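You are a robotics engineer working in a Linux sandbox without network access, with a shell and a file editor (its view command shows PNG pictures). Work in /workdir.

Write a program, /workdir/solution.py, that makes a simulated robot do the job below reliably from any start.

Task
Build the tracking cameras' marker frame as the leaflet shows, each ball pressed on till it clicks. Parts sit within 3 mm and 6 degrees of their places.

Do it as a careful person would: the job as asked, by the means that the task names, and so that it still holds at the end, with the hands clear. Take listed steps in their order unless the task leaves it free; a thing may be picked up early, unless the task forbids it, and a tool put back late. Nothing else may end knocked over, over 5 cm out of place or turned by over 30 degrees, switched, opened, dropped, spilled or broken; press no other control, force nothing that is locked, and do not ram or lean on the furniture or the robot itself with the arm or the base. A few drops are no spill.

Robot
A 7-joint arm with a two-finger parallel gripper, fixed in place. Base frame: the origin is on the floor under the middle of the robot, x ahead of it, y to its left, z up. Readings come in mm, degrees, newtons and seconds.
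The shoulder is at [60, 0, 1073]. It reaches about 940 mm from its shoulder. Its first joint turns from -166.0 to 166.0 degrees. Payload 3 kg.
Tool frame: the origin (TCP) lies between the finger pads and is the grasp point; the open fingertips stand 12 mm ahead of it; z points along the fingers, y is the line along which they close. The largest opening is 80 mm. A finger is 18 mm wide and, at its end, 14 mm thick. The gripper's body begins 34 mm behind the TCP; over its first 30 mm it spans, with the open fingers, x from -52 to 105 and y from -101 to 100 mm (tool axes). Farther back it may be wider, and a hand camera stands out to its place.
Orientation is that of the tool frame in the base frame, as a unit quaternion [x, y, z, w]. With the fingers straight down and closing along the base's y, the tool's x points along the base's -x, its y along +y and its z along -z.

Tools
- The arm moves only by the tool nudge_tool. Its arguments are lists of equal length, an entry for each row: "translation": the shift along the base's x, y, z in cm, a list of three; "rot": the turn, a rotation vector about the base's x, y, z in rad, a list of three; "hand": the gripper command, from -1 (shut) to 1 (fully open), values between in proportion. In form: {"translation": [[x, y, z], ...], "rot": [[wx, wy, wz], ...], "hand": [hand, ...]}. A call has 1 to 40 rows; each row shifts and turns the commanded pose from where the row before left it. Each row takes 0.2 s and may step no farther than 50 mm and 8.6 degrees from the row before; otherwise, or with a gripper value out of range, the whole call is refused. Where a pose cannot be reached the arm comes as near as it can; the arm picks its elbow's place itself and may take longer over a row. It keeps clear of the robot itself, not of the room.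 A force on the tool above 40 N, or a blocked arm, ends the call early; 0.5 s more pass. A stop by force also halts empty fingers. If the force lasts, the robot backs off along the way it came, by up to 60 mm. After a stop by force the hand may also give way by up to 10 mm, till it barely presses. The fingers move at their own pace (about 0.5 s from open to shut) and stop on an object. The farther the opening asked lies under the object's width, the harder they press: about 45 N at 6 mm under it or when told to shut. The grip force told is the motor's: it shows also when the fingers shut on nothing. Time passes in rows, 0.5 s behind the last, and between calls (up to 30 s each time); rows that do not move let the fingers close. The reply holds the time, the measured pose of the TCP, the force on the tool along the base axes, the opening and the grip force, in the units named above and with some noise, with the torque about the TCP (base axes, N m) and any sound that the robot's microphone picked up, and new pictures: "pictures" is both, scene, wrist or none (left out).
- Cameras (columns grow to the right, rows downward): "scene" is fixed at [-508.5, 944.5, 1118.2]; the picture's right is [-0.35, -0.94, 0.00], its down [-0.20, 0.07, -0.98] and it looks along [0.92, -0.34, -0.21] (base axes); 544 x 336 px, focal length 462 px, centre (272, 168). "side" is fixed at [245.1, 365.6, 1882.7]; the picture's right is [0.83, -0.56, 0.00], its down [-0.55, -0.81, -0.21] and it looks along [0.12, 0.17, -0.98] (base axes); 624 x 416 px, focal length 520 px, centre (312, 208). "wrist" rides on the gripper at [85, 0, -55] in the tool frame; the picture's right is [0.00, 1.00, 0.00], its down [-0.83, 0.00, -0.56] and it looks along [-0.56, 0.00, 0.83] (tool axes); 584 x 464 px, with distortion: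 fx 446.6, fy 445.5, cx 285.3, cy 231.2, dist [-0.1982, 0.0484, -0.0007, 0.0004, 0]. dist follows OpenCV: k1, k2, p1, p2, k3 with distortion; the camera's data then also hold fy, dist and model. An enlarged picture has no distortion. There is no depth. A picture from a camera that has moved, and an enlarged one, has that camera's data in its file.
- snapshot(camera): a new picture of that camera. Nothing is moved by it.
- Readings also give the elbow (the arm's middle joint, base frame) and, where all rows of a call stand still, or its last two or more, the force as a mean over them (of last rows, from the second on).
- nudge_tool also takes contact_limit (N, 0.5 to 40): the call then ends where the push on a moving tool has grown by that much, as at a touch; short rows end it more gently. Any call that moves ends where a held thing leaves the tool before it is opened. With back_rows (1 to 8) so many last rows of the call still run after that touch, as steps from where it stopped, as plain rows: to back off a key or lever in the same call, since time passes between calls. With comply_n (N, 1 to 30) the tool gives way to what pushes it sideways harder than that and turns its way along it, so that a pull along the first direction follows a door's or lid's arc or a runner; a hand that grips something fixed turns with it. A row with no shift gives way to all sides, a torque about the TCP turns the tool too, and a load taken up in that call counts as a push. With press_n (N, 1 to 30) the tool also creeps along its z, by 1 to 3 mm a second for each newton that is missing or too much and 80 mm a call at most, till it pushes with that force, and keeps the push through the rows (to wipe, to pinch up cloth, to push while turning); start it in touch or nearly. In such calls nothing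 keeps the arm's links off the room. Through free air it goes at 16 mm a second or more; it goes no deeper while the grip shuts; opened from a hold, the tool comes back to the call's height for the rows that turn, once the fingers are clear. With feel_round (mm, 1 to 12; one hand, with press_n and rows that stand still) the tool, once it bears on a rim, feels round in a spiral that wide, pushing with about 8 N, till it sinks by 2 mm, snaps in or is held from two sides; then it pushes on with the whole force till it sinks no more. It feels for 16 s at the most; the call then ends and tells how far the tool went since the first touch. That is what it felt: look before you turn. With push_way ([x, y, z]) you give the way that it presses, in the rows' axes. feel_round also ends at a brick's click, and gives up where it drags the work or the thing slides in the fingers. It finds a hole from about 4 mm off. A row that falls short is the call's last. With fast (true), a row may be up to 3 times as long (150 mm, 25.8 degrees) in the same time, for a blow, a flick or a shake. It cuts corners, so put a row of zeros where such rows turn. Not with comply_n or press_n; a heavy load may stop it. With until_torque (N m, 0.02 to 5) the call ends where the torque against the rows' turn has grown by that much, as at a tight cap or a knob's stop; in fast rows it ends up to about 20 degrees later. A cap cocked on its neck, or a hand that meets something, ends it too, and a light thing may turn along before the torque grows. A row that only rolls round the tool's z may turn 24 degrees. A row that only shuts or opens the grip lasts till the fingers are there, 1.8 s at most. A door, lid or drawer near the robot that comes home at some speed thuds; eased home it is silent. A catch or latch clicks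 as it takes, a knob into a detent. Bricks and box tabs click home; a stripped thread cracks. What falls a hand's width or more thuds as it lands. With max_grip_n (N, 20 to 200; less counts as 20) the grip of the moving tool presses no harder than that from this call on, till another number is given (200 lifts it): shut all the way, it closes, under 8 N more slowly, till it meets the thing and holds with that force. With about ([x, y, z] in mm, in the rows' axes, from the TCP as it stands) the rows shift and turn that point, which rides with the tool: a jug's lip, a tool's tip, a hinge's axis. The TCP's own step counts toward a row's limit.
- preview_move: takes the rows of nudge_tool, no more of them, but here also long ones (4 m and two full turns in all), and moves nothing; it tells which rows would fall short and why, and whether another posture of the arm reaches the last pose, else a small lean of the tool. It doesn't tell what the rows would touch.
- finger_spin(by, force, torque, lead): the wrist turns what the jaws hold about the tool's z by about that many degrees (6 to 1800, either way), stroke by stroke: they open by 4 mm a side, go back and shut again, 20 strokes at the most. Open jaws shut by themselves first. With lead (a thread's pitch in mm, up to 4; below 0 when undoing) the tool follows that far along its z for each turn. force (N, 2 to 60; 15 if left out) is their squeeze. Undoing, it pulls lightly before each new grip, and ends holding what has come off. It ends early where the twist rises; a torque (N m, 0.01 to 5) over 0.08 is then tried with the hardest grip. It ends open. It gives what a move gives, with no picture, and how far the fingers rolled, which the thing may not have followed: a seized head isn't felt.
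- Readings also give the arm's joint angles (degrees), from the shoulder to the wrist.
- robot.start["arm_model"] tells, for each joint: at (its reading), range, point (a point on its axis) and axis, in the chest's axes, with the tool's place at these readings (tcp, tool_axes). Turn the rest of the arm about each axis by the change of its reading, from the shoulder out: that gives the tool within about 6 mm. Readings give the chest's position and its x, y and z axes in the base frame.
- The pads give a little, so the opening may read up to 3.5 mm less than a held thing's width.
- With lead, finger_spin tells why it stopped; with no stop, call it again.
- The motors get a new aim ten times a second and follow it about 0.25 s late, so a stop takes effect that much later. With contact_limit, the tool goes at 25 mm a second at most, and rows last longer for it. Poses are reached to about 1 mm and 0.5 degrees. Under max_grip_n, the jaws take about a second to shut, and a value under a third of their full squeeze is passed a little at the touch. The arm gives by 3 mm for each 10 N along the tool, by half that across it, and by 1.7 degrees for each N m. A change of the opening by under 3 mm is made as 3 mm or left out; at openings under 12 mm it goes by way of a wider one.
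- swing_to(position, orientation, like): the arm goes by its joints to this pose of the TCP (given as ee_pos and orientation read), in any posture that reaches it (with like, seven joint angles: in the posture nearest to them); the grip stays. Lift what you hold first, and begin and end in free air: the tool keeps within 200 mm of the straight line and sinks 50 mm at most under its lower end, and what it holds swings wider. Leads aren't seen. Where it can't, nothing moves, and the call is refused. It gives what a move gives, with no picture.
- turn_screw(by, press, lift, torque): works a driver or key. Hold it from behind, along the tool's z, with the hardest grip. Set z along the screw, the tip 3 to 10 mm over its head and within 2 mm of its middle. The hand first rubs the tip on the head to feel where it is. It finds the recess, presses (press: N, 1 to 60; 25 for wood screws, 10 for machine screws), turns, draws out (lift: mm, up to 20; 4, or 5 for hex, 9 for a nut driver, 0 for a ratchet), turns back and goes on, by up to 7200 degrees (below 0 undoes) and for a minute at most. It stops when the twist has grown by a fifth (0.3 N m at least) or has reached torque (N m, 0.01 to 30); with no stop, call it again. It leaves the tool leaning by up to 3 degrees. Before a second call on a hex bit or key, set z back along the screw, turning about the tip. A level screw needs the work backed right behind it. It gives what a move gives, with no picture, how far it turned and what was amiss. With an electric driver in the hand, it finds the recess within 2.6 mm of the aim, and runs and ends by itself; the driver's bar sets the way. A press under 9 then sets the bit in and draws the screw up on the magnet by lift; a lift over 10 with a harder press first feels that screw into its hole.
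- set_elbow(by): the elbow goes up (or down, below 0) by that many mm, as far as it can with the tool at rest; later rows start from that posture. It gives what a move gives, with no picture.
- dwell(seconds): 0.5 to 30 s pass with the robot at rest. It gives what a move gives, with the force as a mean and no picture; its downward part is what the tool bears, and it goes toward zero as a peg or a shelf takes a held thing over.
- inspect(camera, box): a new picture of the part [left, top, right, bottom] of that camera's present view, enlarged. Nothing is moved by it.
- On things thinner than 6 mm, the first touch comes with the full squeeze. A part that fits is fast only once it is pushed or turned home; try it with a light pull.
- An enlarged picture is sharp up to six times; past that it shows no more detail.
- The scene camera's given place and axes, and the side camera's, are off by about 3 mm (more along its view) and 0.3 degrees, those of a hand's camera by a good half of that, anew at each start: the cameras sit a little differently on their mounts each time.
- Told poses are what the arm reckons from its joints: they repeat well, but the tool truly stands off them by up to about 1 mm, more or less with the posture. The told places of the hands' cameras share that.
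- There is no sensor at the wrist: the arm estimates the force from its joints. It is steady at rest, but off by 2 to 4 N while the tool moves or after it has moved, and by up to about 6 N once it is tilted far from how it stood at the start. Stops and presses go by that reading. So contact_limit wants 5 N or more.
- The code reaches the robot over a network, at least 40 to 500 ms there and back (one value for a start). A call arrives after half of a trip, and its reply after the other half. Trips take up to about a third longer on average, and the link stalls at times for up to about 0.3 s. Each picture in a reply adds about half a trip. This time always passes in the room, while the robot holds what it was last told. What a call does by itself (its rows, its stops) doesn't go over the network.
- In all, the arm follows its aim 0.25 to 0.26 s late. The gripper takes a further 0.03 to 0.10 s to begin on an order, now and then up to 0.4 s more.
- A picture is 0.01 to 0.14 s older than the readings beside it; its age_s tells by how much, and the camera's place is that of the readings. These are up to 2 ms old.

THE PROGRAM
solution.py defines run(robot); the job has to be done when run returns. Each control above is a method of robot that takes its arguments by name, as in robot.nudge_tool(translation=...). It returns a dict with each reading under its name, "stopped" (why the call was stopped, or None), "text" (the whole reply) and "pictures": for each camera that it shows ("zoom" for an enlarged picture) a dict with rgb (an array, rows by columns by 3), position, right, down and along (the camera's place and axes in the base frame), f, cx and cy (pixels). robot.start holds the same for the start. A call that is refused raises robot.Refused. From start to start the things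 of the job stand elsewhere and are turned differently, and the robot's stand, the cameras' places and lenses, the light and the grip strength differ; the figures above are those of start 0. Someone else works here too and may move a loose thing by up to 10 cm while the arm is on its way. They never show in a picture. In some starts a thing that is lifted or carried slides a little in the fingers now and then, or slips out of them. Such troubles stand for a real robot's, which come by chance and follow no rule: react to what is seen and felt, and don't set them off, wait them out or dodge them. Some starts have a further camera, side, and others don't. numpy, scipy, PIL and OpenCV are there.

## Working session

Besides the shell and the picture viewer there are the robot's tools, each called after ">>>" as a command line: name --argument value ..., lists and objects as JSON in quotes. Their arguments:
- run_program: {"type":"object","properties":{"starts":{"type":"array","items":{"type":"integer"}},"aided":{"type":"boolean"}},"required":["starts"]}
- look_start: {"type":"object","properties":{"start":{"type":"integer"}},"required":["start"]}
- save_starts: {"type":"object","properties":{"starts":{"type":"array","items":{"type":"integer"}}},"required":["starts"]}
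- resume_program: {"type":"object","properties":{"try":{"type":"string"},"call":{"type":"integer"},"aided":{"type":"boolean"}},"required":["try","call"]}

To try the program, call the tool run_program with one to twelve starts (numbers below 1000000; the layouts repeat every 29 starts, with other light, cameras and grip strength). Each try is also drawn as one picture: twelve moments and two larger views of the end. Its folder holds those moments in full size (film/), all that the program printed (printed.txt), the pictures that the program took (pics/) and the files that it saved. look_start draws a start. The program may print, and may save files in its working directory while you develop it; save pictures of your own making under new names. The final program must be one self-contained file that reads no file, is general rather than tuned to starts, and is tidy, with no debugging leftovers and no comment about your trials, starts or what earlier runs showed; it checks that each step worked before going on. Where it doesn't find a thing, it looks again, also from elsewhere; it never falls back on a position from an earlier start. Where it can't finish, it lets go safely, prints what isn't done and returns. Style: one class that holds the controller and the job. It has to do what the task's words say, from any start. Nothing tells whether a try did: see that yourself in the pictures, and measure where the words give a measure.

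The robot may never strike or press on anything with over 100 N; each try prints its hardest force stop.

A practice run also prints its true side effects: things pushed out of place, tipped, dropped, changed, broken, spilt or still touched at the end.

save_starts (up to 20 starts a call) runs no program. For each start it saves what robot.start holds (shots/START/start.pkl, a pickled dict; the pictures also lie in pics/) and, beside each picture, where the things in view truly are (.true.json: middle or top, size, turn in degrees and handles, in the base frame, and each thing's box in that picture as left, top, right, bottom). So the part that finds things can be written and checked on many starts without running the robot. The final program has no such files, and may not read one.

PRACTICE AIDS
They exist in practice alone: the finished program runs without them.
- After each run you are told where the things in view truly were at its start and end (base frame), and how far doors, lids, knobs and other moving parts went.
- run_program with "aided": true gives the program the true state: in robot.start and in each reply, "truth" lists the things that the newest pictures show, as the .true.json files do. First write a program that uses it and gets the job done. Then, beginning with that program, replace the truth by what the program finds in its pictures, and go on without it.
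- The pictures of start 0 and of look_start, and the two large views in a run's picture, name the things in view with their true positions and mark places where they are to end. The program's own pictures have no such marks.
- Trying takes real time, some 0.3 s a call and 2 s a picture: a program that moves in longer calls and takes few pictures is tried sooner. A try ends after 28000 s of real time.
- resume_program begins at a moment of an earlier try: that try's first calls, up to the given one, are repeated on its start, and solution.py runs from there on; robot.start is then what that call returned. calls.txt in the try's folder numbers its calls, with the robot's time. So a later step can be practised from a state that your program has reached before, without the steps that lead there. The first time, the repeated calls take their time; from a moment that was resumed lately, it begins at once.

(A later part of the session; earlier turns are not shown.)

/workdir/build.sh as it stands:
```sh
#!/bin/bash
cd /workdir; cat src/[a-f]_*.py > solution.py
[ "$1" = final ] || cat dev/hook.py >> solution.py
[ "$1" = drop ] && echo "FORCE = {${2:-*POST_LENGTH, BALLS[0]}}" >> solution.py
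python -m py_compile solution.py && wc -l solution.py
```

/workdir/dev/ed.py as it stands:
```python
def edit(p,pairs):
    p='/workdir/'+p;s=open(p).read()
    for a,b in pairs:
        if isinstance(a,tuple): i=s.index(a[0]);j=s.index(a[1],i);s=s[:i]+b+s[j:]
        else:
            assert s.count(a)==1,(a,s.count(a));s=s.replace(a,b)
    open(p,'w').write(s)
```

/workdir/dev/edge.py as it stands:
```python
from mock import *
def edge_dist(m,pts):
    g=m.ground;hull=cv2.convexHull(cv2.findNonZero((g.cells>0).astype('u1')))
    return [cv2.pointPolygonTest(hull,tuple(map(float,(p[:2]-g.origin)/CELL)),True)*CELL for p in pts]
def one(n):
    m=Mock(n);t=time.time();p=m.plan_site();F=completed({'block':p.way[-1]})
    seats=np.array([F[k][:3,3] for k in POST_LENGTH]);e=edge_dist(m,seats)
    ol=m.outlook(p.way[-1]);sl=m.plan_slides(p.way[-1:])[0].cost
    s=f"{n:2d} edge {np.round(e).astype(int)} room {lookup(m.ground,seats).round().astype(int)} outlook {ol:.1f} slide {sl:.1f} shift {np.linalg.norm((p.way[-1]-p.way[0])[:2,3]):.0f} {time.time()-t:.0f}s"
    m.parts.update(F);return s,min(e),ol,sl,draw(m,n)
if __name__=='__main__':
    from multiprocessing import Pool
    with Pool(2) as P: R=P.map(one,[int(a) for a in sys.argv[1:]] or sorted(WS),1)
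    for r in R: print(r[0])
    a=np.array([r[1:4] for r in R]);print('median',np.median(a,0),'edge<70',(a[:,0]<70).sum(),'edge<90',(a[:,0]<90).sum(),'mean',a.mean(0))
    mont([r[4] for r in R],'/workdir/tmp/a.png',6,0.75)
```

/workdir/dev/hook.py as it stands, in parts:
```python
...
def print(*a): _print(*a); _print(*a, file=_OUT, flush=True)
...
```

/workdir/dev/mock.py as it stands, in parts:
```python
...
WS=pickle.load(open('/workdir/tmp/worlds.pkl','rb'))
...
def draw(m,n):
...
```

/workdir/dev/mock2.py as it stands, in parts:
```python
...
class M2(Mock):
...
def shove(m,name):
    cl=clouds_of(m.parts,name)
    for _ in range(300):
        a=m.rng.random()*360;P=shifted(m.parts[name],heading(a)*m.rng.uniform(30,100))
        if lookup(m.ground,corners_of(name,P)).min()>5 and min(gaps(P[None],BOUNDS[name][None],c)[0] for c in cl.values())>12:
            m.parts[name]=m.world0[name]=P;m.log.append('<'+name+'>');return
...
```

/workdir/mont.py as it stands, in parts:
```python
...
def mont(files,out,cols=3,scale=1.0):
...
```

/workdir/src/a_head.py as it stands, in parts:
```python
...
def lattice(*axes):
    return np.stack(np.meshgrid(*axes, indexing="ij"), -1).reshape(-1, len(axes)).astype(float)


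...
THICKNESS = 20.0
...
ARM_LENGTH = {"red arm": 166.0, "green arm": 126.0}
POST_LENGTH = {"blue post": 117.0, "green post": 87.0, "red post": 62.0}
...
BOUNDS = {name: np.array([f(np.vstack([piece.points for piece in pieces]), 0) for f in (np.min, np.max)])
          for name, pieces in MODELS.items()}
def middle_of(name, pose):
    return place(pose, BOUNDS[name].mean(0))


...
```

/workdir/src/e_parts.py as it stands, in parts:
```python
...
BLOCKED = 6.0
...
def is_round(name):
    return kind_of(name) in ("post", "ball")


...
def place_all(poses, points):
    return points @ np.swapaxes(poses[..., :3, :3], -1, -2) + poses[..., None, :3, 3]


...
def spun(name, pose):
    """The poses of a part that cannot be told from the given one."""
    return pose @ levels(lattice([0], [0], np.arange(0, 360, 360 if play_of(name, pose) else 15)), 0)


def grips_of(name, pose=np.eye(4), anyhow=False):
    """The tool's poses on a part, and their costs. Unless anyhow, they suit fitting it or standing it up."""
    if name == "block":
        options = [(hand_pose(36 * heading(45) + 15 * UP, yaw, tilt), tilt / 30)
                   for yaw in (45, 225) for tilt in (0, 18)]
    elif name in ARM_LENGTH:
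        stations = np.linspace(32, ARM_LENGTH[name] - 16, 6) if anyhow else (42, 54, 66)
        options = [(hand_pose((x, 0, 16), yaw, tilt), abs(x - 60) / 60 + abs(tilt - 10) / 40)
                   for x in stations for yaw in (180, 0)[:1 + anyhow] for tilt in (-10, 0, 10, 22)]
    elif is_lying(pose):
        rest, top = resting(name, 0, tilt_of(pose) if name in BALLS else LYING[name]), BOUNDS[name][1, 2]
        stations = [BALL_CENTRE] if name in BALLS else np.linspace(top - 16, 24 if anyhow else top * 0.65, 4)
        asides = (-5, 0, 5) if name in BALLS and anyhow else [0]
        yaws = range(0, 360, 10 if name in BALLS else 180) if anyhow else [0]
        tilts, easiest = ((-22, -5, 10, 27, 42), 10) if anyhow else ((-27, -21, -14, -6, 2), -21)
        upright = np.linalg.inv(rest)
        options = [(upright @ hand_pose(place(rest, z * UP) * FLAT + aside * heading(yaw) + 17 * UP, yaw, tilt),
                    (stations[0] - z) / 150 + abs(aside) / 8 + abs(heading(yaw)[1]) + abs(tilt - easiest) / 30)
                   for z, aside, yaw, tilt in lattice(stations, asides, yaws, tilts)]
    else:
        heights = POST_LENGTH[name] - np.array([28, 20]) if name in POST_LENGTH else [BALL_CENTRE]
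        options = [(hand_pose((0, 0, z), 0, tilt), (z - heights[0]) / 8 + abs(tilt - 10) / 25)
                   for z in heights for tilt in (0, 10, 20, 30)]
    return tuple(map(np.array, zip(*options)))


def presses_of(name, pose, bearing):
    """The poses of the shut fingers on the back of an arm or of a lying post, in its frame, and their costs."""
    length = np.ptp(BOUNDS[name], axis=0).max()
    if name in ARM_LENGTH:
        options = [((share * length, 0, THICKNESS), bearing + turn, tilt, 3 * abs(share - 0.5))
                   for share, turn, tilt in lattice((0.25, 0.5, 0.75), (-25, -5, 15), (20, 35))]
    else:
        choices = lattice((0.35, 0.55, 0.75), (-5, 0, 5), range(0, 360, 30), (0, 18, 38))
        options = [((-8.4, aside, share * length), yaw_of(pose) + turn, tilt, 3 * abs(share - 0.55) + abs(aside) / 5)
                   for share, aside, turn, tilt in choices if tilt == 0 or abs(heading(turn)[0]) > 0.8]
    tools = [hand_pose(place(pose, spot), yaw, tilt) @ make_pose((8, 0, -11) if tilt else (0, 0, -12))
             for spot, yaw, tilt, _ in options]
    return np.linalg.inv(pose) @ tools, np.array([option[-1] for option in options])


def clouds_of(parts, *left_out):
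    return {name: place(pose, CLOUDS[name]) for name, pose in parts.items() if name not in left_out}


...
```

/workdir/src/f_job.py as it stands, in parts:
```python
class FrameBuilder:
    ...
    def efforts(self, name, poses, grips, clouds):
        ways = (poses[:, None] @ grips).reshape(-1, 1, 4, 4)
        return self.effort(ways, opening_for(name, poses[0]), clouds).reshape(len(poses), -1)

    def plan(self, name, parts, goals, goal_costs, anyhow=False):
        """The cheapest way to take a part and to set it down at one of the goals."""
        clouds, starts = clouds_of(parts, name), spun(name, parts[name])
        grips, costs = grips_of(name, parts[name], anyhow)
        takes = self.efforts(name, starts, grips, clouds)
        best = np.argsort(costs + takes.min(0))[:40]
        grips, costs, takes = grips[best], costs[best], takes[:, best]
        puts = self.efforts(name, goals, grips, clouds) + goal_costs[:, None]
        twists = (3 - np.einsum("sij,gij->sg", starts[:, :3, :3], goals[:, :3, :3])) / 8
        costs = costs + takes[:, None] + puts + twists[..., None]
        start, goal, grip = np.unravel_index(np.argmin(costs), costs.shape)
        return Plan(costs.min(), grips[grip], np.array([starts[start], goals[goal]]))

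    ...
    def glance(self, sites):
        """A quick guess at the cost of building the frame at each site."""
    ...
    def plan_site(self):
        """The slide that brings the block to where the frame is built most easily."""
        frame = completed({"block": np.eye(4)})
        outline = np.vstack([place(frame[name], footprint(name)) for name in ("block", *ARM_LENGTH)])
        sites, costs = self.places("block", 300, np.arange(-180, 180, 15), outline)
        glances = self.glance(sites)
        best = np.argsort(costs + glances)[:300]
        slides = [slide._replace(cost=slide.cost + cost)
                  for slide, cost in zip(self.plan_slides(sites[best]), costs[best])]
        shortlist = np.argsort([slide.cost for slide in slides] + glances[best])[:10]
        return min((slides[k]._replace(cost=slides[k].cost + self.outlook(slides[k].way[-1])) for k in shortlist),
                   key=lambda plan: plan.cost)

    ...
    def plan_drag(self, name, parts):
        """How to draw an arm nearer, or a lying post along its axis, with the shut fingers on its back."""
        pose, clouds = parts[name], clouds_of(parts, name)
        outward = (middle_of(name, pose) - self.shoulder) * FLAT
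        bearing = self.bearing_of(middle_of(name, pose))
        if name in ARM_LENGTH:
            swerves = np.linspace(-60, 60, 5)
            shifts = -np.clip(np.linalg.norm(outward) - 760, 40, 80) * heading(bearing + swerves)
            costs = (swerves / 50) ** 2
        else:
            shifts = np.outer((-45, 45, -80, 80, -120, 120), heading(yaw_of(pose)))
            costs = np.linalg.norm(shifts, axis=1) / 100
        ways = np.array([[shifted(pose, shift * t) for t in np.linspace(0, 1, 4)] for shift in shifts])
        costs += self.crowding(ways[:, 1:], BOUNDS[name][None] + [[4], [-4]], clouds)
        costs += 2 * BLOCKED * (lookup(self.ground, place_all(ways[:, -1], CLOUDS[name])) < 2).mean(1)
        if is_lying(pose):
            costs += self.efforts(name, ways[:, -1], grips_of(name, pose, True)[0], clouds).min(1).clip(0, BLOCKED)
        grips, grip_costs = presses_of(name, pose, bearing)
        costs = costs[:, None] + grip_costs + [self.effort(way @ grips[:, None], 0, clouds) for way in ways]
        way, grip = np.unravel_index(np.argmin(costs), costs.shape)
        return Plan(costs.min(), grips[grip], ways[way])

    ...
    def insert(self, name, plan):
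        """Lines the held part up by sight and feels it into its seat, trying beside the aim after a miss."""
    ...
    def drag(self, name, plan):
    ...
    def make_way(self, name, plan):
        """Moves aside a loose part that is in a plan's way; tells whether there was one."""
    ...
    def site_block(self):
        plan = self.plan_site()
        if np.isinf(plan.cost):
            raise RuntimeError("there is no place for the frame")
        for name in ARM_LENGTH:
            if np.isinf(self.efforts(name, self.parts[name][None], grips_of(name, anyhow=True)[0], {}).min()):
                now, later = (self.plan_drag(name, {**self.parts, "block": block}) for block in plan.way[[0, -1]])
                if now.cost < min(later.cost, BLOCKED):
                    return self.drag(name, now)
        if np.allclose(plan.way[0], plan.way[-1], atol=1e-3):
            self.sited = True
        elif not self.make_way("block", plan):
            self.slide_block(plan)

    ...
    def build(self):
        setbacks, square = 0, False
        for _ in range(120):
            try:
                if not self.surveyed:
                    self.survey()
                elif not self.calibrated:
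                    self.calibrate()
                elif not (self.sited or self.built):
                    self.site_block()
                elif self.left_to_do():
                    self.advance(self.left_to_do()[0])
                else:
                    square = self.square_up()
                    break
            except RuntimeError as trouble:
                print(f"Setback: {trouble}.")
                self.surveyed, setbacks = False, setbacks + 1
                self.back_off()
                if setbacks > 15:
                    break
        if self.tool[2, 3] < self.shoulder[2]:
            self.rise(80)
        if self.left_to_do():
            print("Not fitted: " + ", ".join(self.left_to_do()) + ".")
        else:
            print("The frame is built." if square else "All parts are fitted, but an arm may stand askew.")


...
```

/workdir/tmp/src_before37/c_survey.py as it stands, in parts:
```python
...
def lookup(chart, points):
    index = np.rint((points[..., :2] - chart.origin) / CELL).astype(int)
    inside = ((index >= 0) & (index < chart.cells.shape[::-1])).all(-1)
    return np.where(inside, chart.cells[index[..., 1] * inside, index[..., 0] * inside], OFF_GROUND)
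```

View /workdir/tmp/a.png

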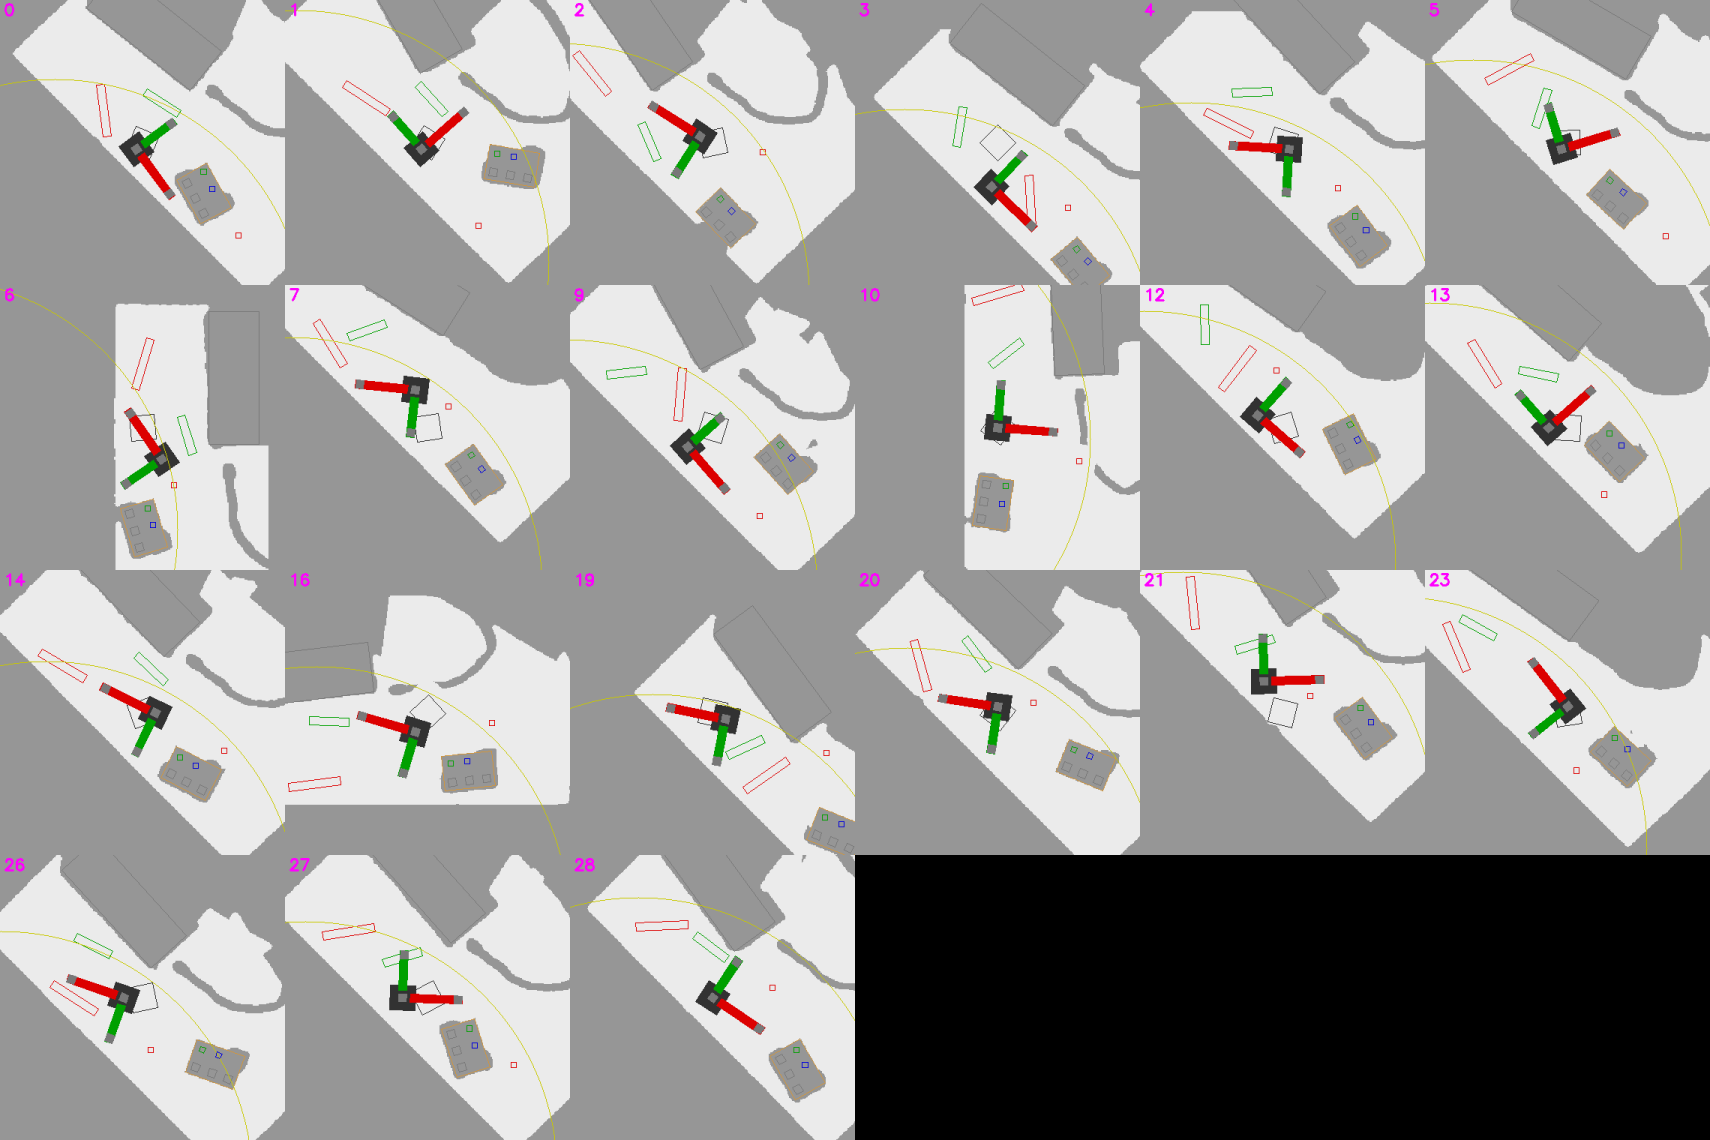

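```bash
cd /workdir && python - <<'E'
import sys
sys.path.insert(0,'dev')
from ed import edit
edit('src/f_job.py',[
("""        glances = self.glance(sites)
""","""        # Round parts roll if they fall, so their seats are kept away from the table's edge and from other things.
        room = lookup(self.ground, place_all(sites, np.array([frame[post][:3, 3] for post in POST_LENGTH])))
        costs += 5 * (np.maximum(1 - room / 120, 0) ** 2).sum(1)
        glances = self.glance(sites)
"""),
])
E
cd dev && timeout 570 python edge.py > ../tmp/edge1.txt; paste -d'\n' ../tmp/edge0.txt ../tmp/edge1.txt
```

```text
 0 edge [ 67 202  40] room [ 67 118  32] outlook 9.8 slide 1.0 shift 28 21s
 0 edge [ 95 180 233] room [ 97 123  89] outlook 9.8 slide 1.0 shift 0 23s
 1 edge [110 119 286] room [109 118  73] outlook 3.7 slide 1.1 shift 28 16s
 1 edge [ 96 140 262] room [ 97 138 102] outlook 3.8 slide 1.1 shift 45 16s
 2 edge [208  74 172] room [155  74  48] outlook 4.4 slide 1.0 shift 45 15s
 2 edge [123 224 240] room [120 107 105] outlook 4.6 slide 1.1 shift 108 16s
 3 edge [ 65 201  67] room [ 67 131  70] outlook 4.5 slide 1.1 shift 141 15s
 3 edge [ 79 210 127] room [ 80 119 118] outlook 4.7 slide 1.1 shift 140 17s
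 4 edge [156  54  39] room [158  55  40] outlook 9.8 slide 1.0 shift 28 16s
 4 edge [ 85 160 232] room [ 86 162 130] outlook 9.6 slide 1.0 shift 100 18s
 5 edge [ 91 155 247] room [ 91 154 107] outlook 3.4 slide 1.0 shift 28 16s
 5 edge [ 91 155 247] room [ 91 154 107] outlook 3.4 slide 1.0 shift 28 17s
 6 edge [149  37  50] room [131  36  54] outlook 18.3 slide 1.0 shift 117 14s
 6 edge [169  57  70] room [135  57  72] outlook 18.8 slide 1.1 shift 128 15s
 7 edge [155  49  44] room [154  50  46] outlook 15.1 slide 1.3 shift 126 18s
 7 edge [ 70 150 213] room [ 71 151 146] outlook 16.8 slide 1.5 shift 144 17s
 9 edge [ 75 211  63] room [ 76 140  65] outlook 5.4 slide 1.0 shift 100 15s
 9 edge [103 239  92] room [103 120  92] outlook 5.4 slide 1.0 shift 72 15s
10 edge [103 114 279] room [105 117  88] outlook 3.5 slide 1.3 shift 0 15s
10 edge [103 180 249] room [105 114 116] outlook 3.4 slide 1.3 shift 0 16s
12 edge [ 63 199  73] room [ 65 152  76] outlook 4.1 slide 1.0 shift 89 15s
12 edge [ 77 213  87] room [ 78 145  69] outlook 3.7 slide 1.0 shift 45 16s
13 edge [ 83  92 259] room [ 82  91 100] outlook 4.6 slide 1.1 shift 60 16s
13 edge [ 97 140 265] room [ 97 130  96] outlook 4.5 slide 1.0 shift 89 16s
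14 edge [170  42 111] room [123  42 112] outlook 11.0 slide 1.0 shift 40 19s
14 edge [ 99 187 233] room [ 99 124 105] outlook 10.5 slide 1.0 shift 45 18s
16 edge [231 100 280] room [112 102  71] outlook 10.6 slide 1.0 shift 72 17s
16 edge [111 182 261] room [114 166 105] outlook 10.1 slide 1.1 shift 206 16s
19 edge [148  35  50] room [122  38  50] outlook 6.1 slide 1.7 shift 45 12s
19 edge [176  63  78] room [91 65 78] outlook 6.4 slide 1.8 shift 82 11s
20 edge [161  52  55] room [131  53  55] outlook 8.9 slide 7.0 shift 20 19s
20 edge [ 91 175 229] room [ 91 112 112] outlook 9.1 slide 7.0 shift 57 18s
21 edge [ 84 176 212] room [ 80  80 112] outlook 3.6 slide 7.6 shift 117 19s
21 edge [ 84 147 239] room [ 80 111 122] outlook 3.8 slide 7.6 shift 117 17s
23 edge [184  49 204] room [140  49 118] outlook 3.6 slide 1.0 shift 20 17s
23 edge [ 99 206 209] room [101 113 118] outlook 3.7 slide 1.0 shift 146 17s
26 edge [171  48  94] room [125  49  97] outlook 9.3 slide 1.5 shift 60 16s
26 edge [ 86 189 201] room [ 86 105 104] outlook 9.4 slide 1.8 shift 128 17s
27 edge [ 89 189 209] room [ 91 122  69] outlook 3.5 slide 1.0 shift 80 15s
27 edge [ 89 162 239] room [ 91 151 111] outlook 3.8 slide 1.0 shift 80 16s
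28 edge [ 89 223 124] room [86 36 84] outlook 9.9 slide 0.0 shift 0 15s
28 edge [ 89 131 256] room [ 86 108  93] outlook 9.4 slide 1.1 shift 0 17s
median [63.31  5.37  1.04] edge<70 12 edge<90 17 mean [66.67  7.3   1.66]
median [90.57  5.43  1.06] edge<70 3 edge<90 10 mean [89.33  7.38  1.74]
```

View /workdir/tmp/a.png

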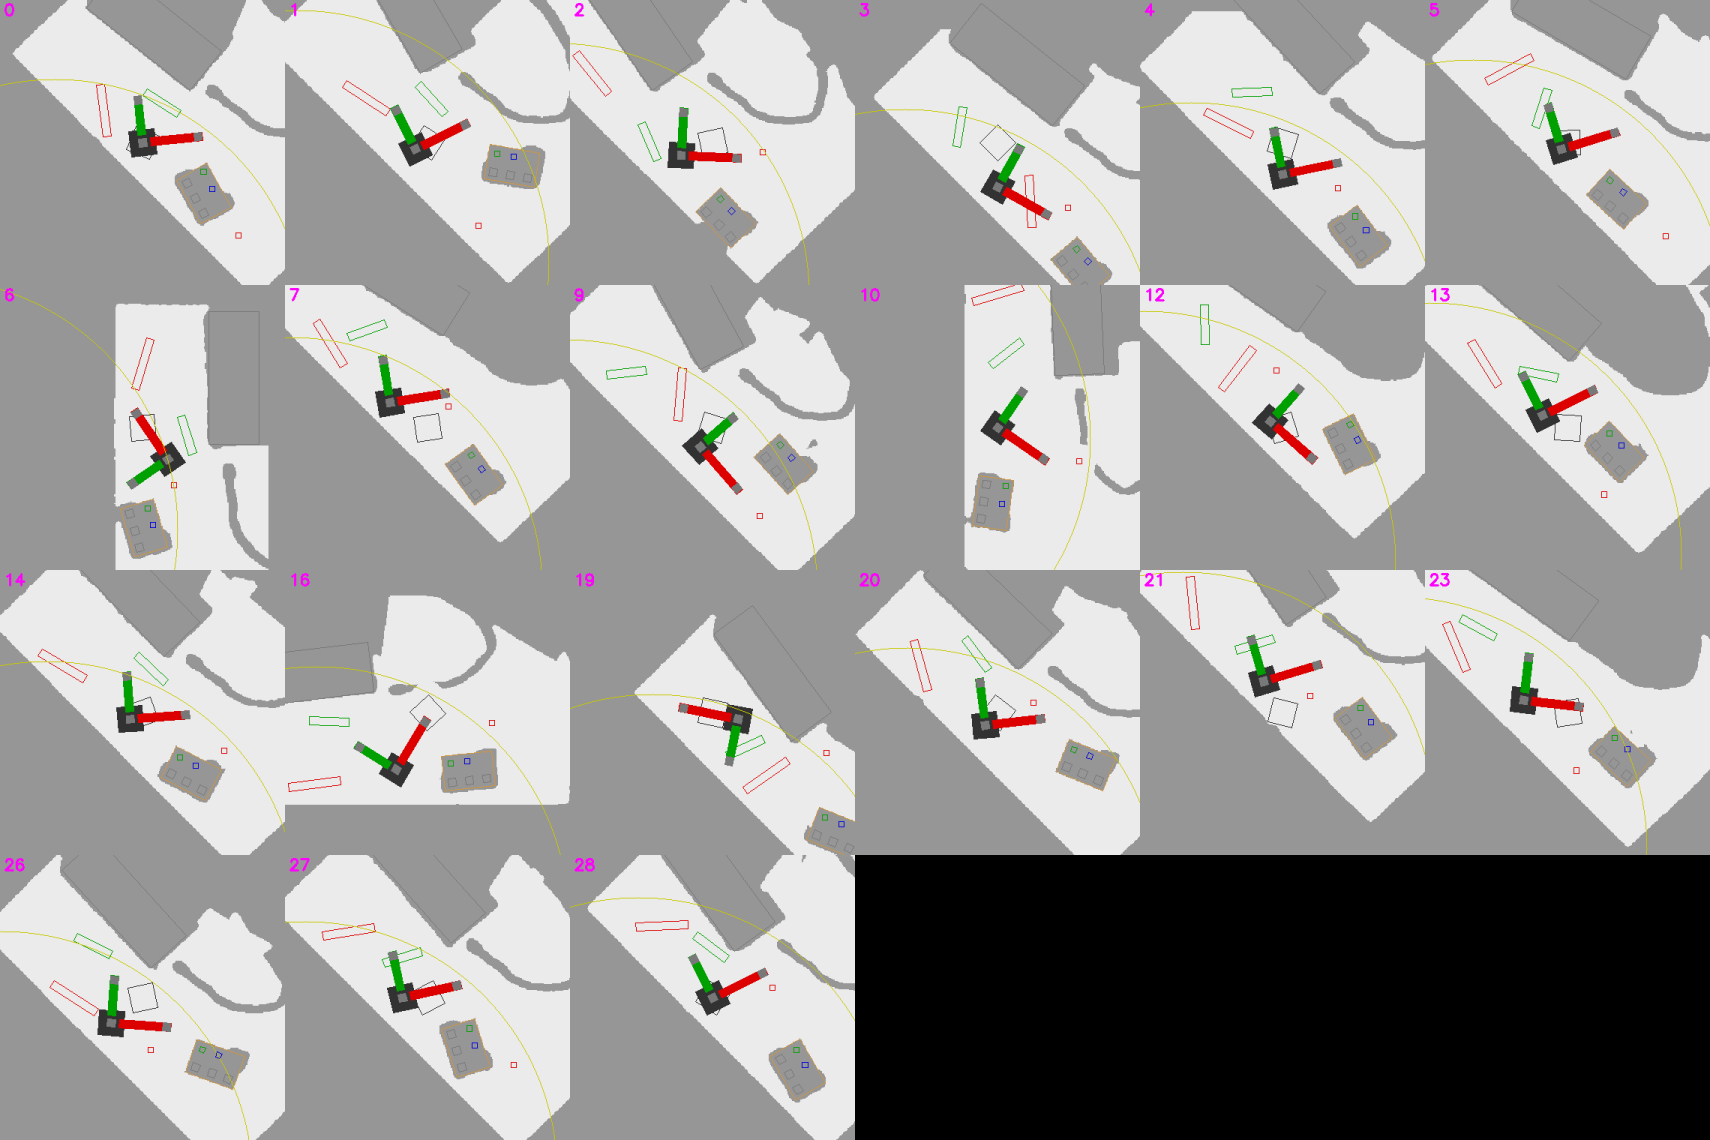

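```bash
cd /workdir/dev && timeout 1700 python mock2.py 0 1 2 3 4 5 6 7 9 10 12 13 14 16 19 20 21 23 26 27 28 1007 1107 1207 1019 1119 1219 1319 1000 1100 1004 1104 1014 1114 1006 1206 > ../tmp/m2.txt 2>&1; sed -e 's/firstb/1/;s/second/2/;s/thirdb/3/;s/The frame is built./OK/;s/bluepo/B/;s/greenp/G/;s/redpos/R/' ../tmp/m2.txt | cut -c1-330
```

```text
Still running in the background as job /tmp/bash_jobs.1000/9a7c9a24fbac (pid 12431).
```

```bash
cat /tmp/bash_jobs.1000/9a7c9a24fbac/stdout; cd /workdir && ./build.sh
```

```text
1 20s S block:5.5/t0 redarm:0.5/t10 greena:0.6/t10 B:0.1/t10 G:0.0/t10 R:0.4/t10 1:0.7/t10 2:0.6/t10 3:0.8/t10 views2 0.3 0.7 OK 
0 25s S block:9.2/t0 redarm:0.7/t10 greena:2.6/t10 B:0.1/t10 G:0.0/t10 R:0.5/t10 1:0.6/t10 2:0.7/t10 3:1.0/t10 views2 0.4 1.1 OK 
2 22s S block:6.8/t0 redarm:0.5/t10 greena:1.1/t22 B:0.1/t10 G:0.0/t10 R:0.7/t10 1:0.6/t10 2:0.6/t10 3:0.8/t10 views2 0.3 0.7 OK 
3 22s S block:7.5/t0 redarm:1.3/t22 greena:0.8/t10 B:0.1/t10 G:0.0/t10 R:0.4/t10 1:0.6/t10 2:0.7/t10 3:0.8/t10 views2 0.4 0.7 OK 
5 26s S block:5.7/t0 redarm:0.7/t10 greena:0.2/t10 B:0.1/t10 G:0.0/t10 R:0.4/t10 1:0.6/t10 2:0.6/t10 3:0.8/t10 views2 0.3 0.7 OK 
4 41s S block:12.4/t0 DRAG greena:0.7/t35 S redarm:0.4/t10 greena:2.0/t-10 B:0.1/t10 G:0.0/t10 R:0.5/t10 1:0.6/t10 2:0.7/t10 3:1.0/t10 views2 0.3 1.1 OK 
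7 25s S block:22.0/t0 redarm:1.9/t-10 PARK greena:3.7/t22 PARK redarm:0.2/t10 greena:0.4/t10 B:0.1/t10 G:0.0/t10 R:1.4/t10 1:0.6/t10 2:0.7/t10 3:1.5/t10 views2 0.4 1.7 OK 
9 21s S block:7.9/t0 redarm:0.9/t10 greena:0.6/t10 B:0.8/t20 G:0.5/t20 R:0.4/t10 1:0.6/t10 2:0.7/t10 3:0.8/t10 views2 0.3 0.7 OK 
6 78s S DRAG greena:1.8/t35 S DRAG greena:1.7/t35 S greena:1.7/t10 PARK block:19.0/t0 DRAG redarm:1.0/t35 S block:18.8/t0 redarm:3.1/t-10 PARK redarm:0.9/t10 greena:1.2/t10 B:0.3/t10 G:0.0/t10 R:0.7/t10 1:1.1/t10 2:0.6/t10 3:0.9/t10 views2 0.3 0.9 SHORT OK 
10 23s S block:5.2/t0 redarm:0.5/t10 greena:0.2/t10 B:0.1/t10 G:0.0/t10 R:0.5/t10 1:0.6/t10 2:0.7/t10 3:0.8/t10 views2 0.3 0.7 OK 
12 22s S block:7.1/t0 redarm:0.4/t10 greena:0.6/t0 B:0.1/t10 G:0.0/t10 R:0.5/t10 1:0.7/t10 2:0.6/t10 3:0.8/t10 views2 0.3 0.7 OK 
13 22s S block:6.7/t0 redarm:1.1/t22 greena:0.9/t10 B:0.1/t10 G:0.0/t10 R:0.5/t10 1:0.6/t10 2:0.6/t10 3:0.8/t10 views2 0.3 0.7 OK 
16 38s S block:12.3/t0 DRAG greena:0.2/t35 S redarm:0.5/t22 greena:0.6/t10 B:0.1/t10 G:0.0/t10 R:1.2/t20 1:0.6/t10 2:0.6/t10 3:0.8/t10 views2 0.3 0.7 OK 
14 41s S block:13.9/t0 DRAG greena:0.3/t35 S redarm:1.2/t22 greena:1.4/t10 B:0.1/t10 G:0.1/t10 R:0.5/t10 1:0.7/t10 2:0.9/t10 3:1.0/t10 views2 0.7 1.1 OK 
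19 18s S block:12.8/t0 redarm:0.5/t10 greena:1.2/t10 B:0.1/t10 G:0.0/t10 R:2.4/t30 1:0.7/t10 2:0.6/t10 3:0.8/t10 views2 0.3 0.7 OK 
20 58s S R:0.5/t10 PARK block:10.9/t0 DRAG greena:0.1/t20 S redarm:0.4/t10 greena:0.9/t0 B:0.1/t10 G:0.0/t10 redpos:0.4/t10 1:0.6/t10 2:0.6/t10 3:0.8/t10 views2 0.3 0.7 OK 
21 42s S R:0.4/t10 PARK block:6.3/t18 redarm:0.2/t10 greena:0.5/t10 B:0.1/t10 G:0.0/t10 redpos:0.4/t10 1:0.6/t10 2:0.6/t10 3:0.8/t10 views2 0.3 0.7 OK 
23 22s S block:6.1/t0 redarm:0.5/t10 greena:0.5/t10 B:0.2/t10 G:0.0/t10 R:0.4/t10 1:0.6/t10 2:0.6/t10 3:0.8/t10 views2 0.3 0.7 OK 
26 39s S block:12.7/t0 DRAG greena:0.1/t20 S redarm:0.5/t10 greena:0.6/t10 B:0.2/t10 G:0.0/t10 R:0.4/t10 1:0.6/t10 2:0.6/t10 3:1.0/t10 views2 0.3 0.7 OK 
27 22s S block:6.5/t0 redarm:0.4/t0 greena:0.4/t10 B:0.1/t10 G:0.0/t10 R:0.5/t10 1:0.6/t10 2:0.8/t10 3:1.0/t10 views2 0.3 1.1 OK 
1007 24s <red arm> S block:22.2/t0 redarm:2.0/t-10 PARK greena:3.8/t22 PARK redarm:0.2/t10 greena:0.4/t10 B:0.1/t10 G:0.0/t10 R:1.3/t10 1:0.6/t10 2:0.7/t10 3:1.6/t10 views2 0.5 1.8 OK 
28 43s S block:11.5/t0 DRAG greena:0.3/t35 S greena:1.3/t10 PARK redarm:0.6/t10 greena:0.2/t10 B:0.1/t10 G:0.0/t10 R:0.5/t10 1:0.6/t10 2:0.6/t10 3:0.8/t10 views2 0.3 0.7 OK 
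1107 21s <green arm> S block:17.3/t0 redarm:1.9/t-10 PARK redarm:0.5/t10 greena:1.6/t10 B:0.1/t10 G:0.0/t10 R:1.4/t10 1:0.6/t10 2:0.8/t10 3:1.6/t10 views2 0.5 1.8 OK 
1019 18s <red arm> S block:12.8/t0 redarm:0.6/t10 greena:1.2/t10 B:0.1/t10 G:0.0/t10 R:2.3/t30 1:0.7/t10 2:0.6/t10 3:0.8/t10 views2 0.3 0.7 OK 
1207 38s <red post> S block:20.9/t0 redarm:1.7/t-10 PARK DRAG greena:0.7/t35 S redarm:0.6/t10 greena:1.7/t10 B:0.1/t10 G:0.2/t10 R:1.2/t20 1:0.6/t10 2:1.0/t10 3:1.0/t10 views2 0.9 1.1 OK 
1119 18s <green arm> S block:12.3/t0 redarm:0.5/t10 greena:0.8/t10 B:0.1/t10 G:0.0/t10 R:2.4/t30 1:0.7/t10 2:0.6/t10 3:0.8/t10 views2 0.3 0.7 OK 
1219 19s <red post> S block:10.9/t0 redarm:0.5/t10 greena:1.3/t10 B:0.1/t10 G:0.0/t10 R:0.5/t10 1:0.7/t10 2:0.6/t10 3:0.8/t10 views2 0.3 0.7 OK 
1000 27s <green arm> S block:7.8/t0 redarm:1.0/t10 greena:0.7/t10 B:0.1/t10 G:0.0/t10 R:0.5/t10 1:0.6/t10 2:0.7/t10 3:1.0/t10 views2 0.4 1.1 OK 
1100 44s <red post> S block:12.7/t0 DRAG greena:0.1/t20 S redarm:1.3/t10 greena:0.8/t10 B:0.1/t10 G:0.0/t10 R:0.5/t10 1:0.6/t10 2:0.7/t10 3:1.0/t10 views2 0.4 1.1 OK 
1004 42s <green arm> S block:12.6/t0 DRAG greena:0.6/t35 S redarm:0.4/t10 greena:2.0/t-10 B:0.1/t10 G:0.0/t10 R:0.5/t10 1:0.6/t10 2:0.7/t10 3:1.0/t10 views2 0.3 1.1 OK 
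1104 44s <red post> S block:12.4/t0 DRAG greena:0.8/t35 S redarm:0.4/t10 greena:2.1/t-10 B:0.1/t10 G:0.0/t10 R:0.5/t10 1:0.6/t10 2:0.7/t10 3:1.0/t10 views2 0.3 1.1 OK 
1014 85s <block> S block:13.8/t0 DRAG greena:0.3/t35 S redarm:0.9/t22 greena:1.1/t22 B:0.1/t10 G:0.0/t10 R:0.6/t10 1:0.6/t10 2:0.7/t10 3:1.1/t10 views2 0.3 1.2 OK 
1319 298s <block> S S S S S S S S SHORT S SHORT S SHORT S SHORT S SHORT S SHORT S SHORT S SHORT S SHORT Setback: there is no place for the frame. Setback: there is no place for the frame. Setback: there is no place for the frame. Setback: there is no place for the frame. Setback: there is no place for the frame. Setback: there i
1114 128s <red arm> S block:19.1/t0 DRAG redarm:0.5/t35 S DRAG greena:0.3/t35 S redarm:2.2/t22 greena:1.3/t10 B:0.1/t10 G:0.1/t10 R:0.5/t10 1:0.6/t10 2:0.8/t10 3:1.0/t10 views2 0.5 1.1 OK 
1006 122s <block> S DRAG greena:1.0/t35 S DRAG greena:0.1/t20 S greena:0.7/t10 PARK block:22.1/t0 DRAG redarm:1.0/t35 S redarm:3.3/t-10 PARK redarm:2.0/t10 greena:0.5/t10 B:0.4/t10 G:0.0/t10 R:0.5/t10 1:1.2/t10 2:0.6/t10 3:0.9/t10 views2 0.3 0.7 OK 
1206 47s <green arm> S block:26.0/t0 redarm:3.8/t-10 PARK DRAG greena:1.0/t35 S block:26.4/t0 DRAG greena:0.2/t20 S block:29.8/t0 greena:4.2/t10 PARK redarm:0.8/t10 G:1.1/t10 PARK greena:1.1/t10 B:0.1/t10 greenp:0.0/t10 R:2.8/t0 1:1.0/t10 2:0.6/t10 3:0.8/t10 views2 0.3 0.7 SHORT OK 
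1899 solution.py
```

```bash
cd /workdir/dev && cat > t50.py <<'E'
from mock2 import *
def chk(a):
    k,n=divmod(a,100);m=M2(n);m.rng=np.random.default_rng(a);shove(m,'block')
    B=m.parts['block'];cl=clouds_of(m.parts,'block');g,c=grips_of('block')
    e=m.efforts('block',B[None],g,cl)[0];e0=m.efforts('block',B[None],g,{})[0]
    r=np.linalg.norm((B[:3,3]-m.shoulder)[:2])
    return a,r,e,e0,m
if __name__=='__main__':
    a,r,e,e0,m=chk(1319);print(r,e,e0);ims=[draw(m,a)]
    bad=0;tot=0
    for n in sorted(WS):
        o=[]
        for k in range(10,40):
            a,r,e,e0,m=chk(k*100+n);tot+=1
            if np.isinf(e.min()):
                o.append(f"{a}:{r:.0f}{'R' if np.isinf(e0.min()) else 'C'}");bad+=1
                if len(o)==1: ims.append(draw(m,a))
        print(n,' '.join(o))
    print(bad,tot);mont(ims,'/workdir/tmp/a.png',4,1)
E
timeout 560 python t50.py
```

```text
825.4858795933241 [inf inf inf inf] [inf inf inf inf]
0 
1 
2 
3 1103:833R 1203:806C 2003:827R 2503:836R 3003:822R 3103:826R 3503:820R 3703:824R
4 
5 
6 1606:828R 3206:828R 3306:823R
7 
9 
10 
12 
13 
14 
16 3616:823R
19 1019:823R 1319:825R 1719:827R 1819:804C 1919:783R 2019:821R 2119:809R 2619:794C 3019:775R 3119:852R 3419:815R 3619:803R 3719:795R 3919:830R
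20 3420:753C
21 
23 
26 1026:772C 1926:773C 3626:789C
27 
28 1528:624C 2528:621C
32 630
```

View /workdir/tmp/a.png

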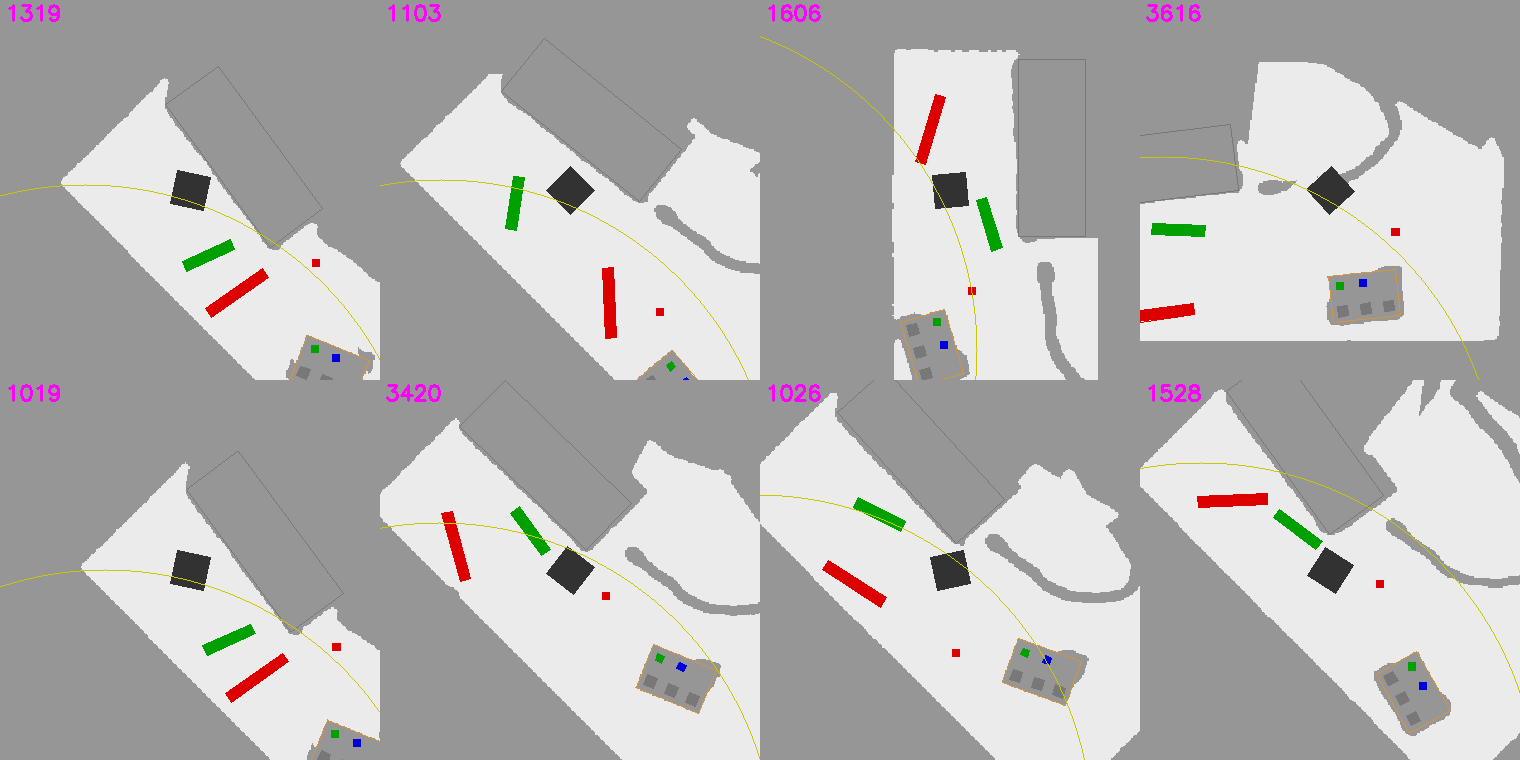

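```bash
cd /workdir && python - <<'E'
import sys
sys.path.insert(0,'dev')
from ed import edit
edit('src/e_parts.py',[
('''    """The poses of the shut fingers on the back of an arm or of a lying post, in its frame, and their costs."""
    length = np.ptp(BOUNDS[name], axis=0).max()
    if name in ARM_LENGTH:
        options = [((share * length, 0, THICKNESS), bearing + turn, tilt, 3 * abs(share - 0.5))
''','''    """The poses of the shut fingers on the back of a flat part or of a lying post, in its frame, and their costs."""
    length = np.ptp(BOUNDS[name], axis=0).max()
    if not is_round(name):
        options = [((BOUNDS[name][0, 0] + share * length, 0, THICKNESS), bearing + turn, tilt, 3 * abs(share - 0.5))
'''),
])
edit('src/f_job.py',[
('''"""How to draw an arm nearer, or''','''"""How to draw a flat part nearer, or'''),
('''        if name in ARM_LENGTH:
            swerves =''','''        if not is_round(name):
            swerves ='''),
('''    def plan(self, name, parts, goals''','''    def can_grip(self, name, clouds):
        return np.isfinite(self.efforts(name, self.parts[name][None], grips_of(name, anyhow=True)[0], clouds).min())

    def plan(self, name, parts, goals'''),
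('''        plan = self.plan_site()
        if np.isinf(plan.cost):
''','''        """Takes the next step towards having the block where the frame is to be built."""
        plan = self.plan_site()
        if plan.cost > 4 * BLOCKED and not self.can_grip("block", clouds_of(self.parts, "block")):
            pull = self.plan_drag("block", self.parts)
            if np.isfinite(pull.cost):
                return self.make_way("block", pull) or self.drag("block", pull)
        if np.isinf(plan.cost):
'''),
('''            if np.isinf(self.efforts(name, self.parts[name][None], grips_of(name, anyhow=True)[0], {}).min()):
''','''            if not self.can_grip(name, {}):
'''),
])
E
cd dev && cat > t51.py <<'E'
from mock2 import *
if __name__=='__main__':
  ims=[]
  for name in ('red post','red arm','green arm'):
    bad=tot=0
    for n in sorted(WS):
        o=[]
        for k in range(10,40):
            a=k*100+n;m=M2(n);m.rng=np.random.default_rng(a);shove(m,name);tot+=1
            P=m.parts[name];r=np.linalg.norm((middle_of(name,P)-m.shoulder)[:2]);cl=clouds_of(m.parts,name)
            if name=='red post': ok=np.isfinite(m.efforts(name,spun(name,P),grips_of(name)[0],cl).min())
            else: ok=m.can_grip(name,cl) or np.isfinite(m.plan_drag(name,m.parts).cost)
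            if not ok:
                o.append(f'{a}:{r:.0f}');bad+=1
                if len(o)==1: ims.append(draw(m,a))
        if o: print(name,n,' '.join(o),flush=True)
    print(name,bad,tot)
  mont(ims,'/workdir/tmp/a.png',5,.8)
E
timeout 570 python t51.py
```

```text
red post 2 3502:888
red post 6 1506:888 1706:885
red post 16 1016:884 1216:918 1516:898 2416:888 2616:899 2816:900 3216:921 3616:915 3816:884
red post 19 1019:849 3119:812 3419:836 3619:836 3719:826
red post 17 630
red arm 6 1206:949 1406:934 1506:960 1606:938 1706:938 3206:935 3306:939 3606:953 3806:929
red arm 9 630
green arm 4 1304:948 1404:921 2204:923 2404:908 3204:897 3404:950 3904:896
green arm 6 1406:905 1606:898 1806:910 1906:906 2006:910 3306:908
green arm 7 1307:913 3707:914
green arm 15 630
```

View /workdir/tmp/a.png

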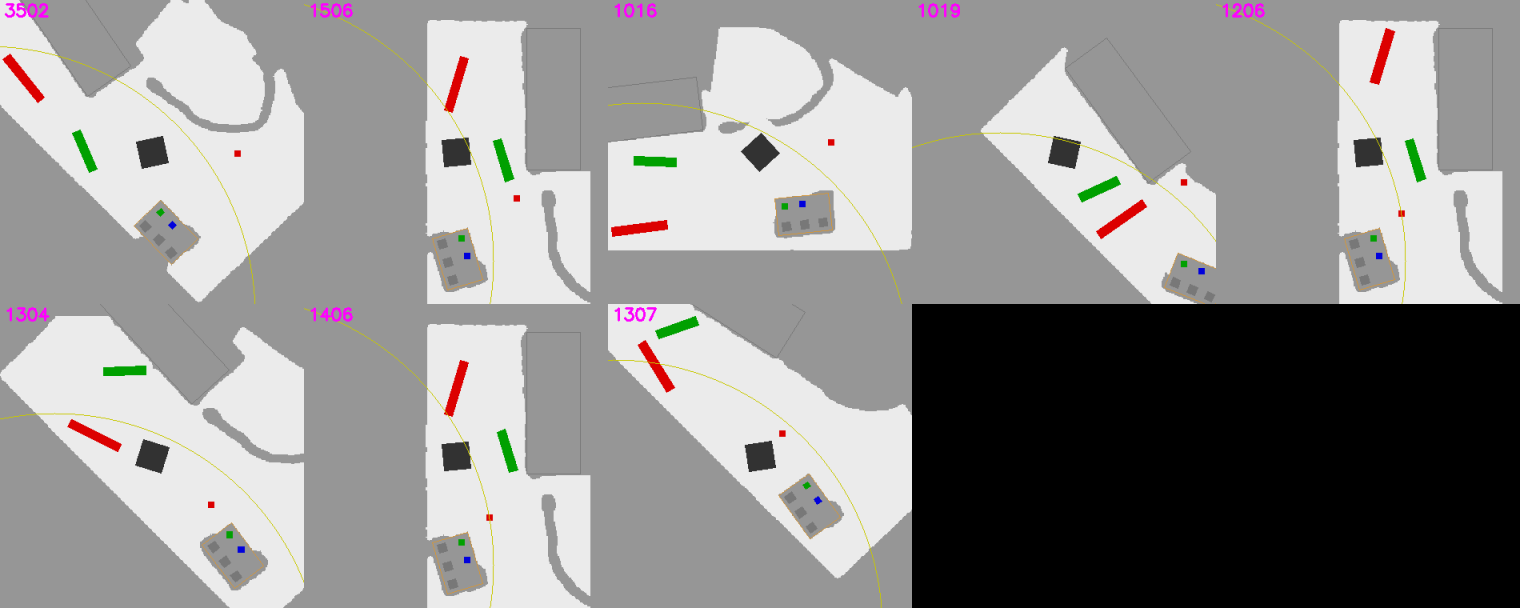

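```bash
cd /workdir && python - <<'E'
import sys
sys.path.insert(0,'dev')
from ed import edit
edit('src/e_parts.py',[
('''                   for z in heights for tilt in (0, 10, 20, 30)]
''','''                   for z in heights for tilt in (0, 10, 20, 30, 45)[:4 + (anyhow and name in POST_LENGTH)]]
'''),
('''        options = [((BOUNDS[name][0, 0] + share * length, 0, THICKNESS), bearing + turn, tilt, 3 * abs(share - 0.5))
                   for share, turn, tilt in lattice((0.25, 0.5, 0.75), (-25, -5, 15), (20, 35))]
''','''        options = [((BOUNDS[name][0, 0] + share * length, 0, THICKNESS), bearing + turn, tilt,
                    3 * abs(share - 0.5) + 1.5 * (tilt > 35))
                   for share, turn, tilt in lattice((0.25, 0.5, 0.75), (-25, -5, 15), (20, 35, 45))]
'''),
])
E
cd dev && sed -i 's/grips_of(name)\[0\],cl/grips_of(name,anyhow=True)[0],cl/' t51.py && timeout 570 python t51.py
```

```text
red post 16 1216:918 3216:921 3616:915
red post 19 3419:836 3619:836 3719:826
red post 6 630
red arm 6 1206:949 1506:960 1606:938 1706:938 3206:935 3306:939 3606:953
red arm 7 630
green arm 4 1304:948 1404:921 2204:923 3404:950
green arm 6 1406:905 1806:910 1906:906 2006:910 3306:908
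green arm 9 630
```

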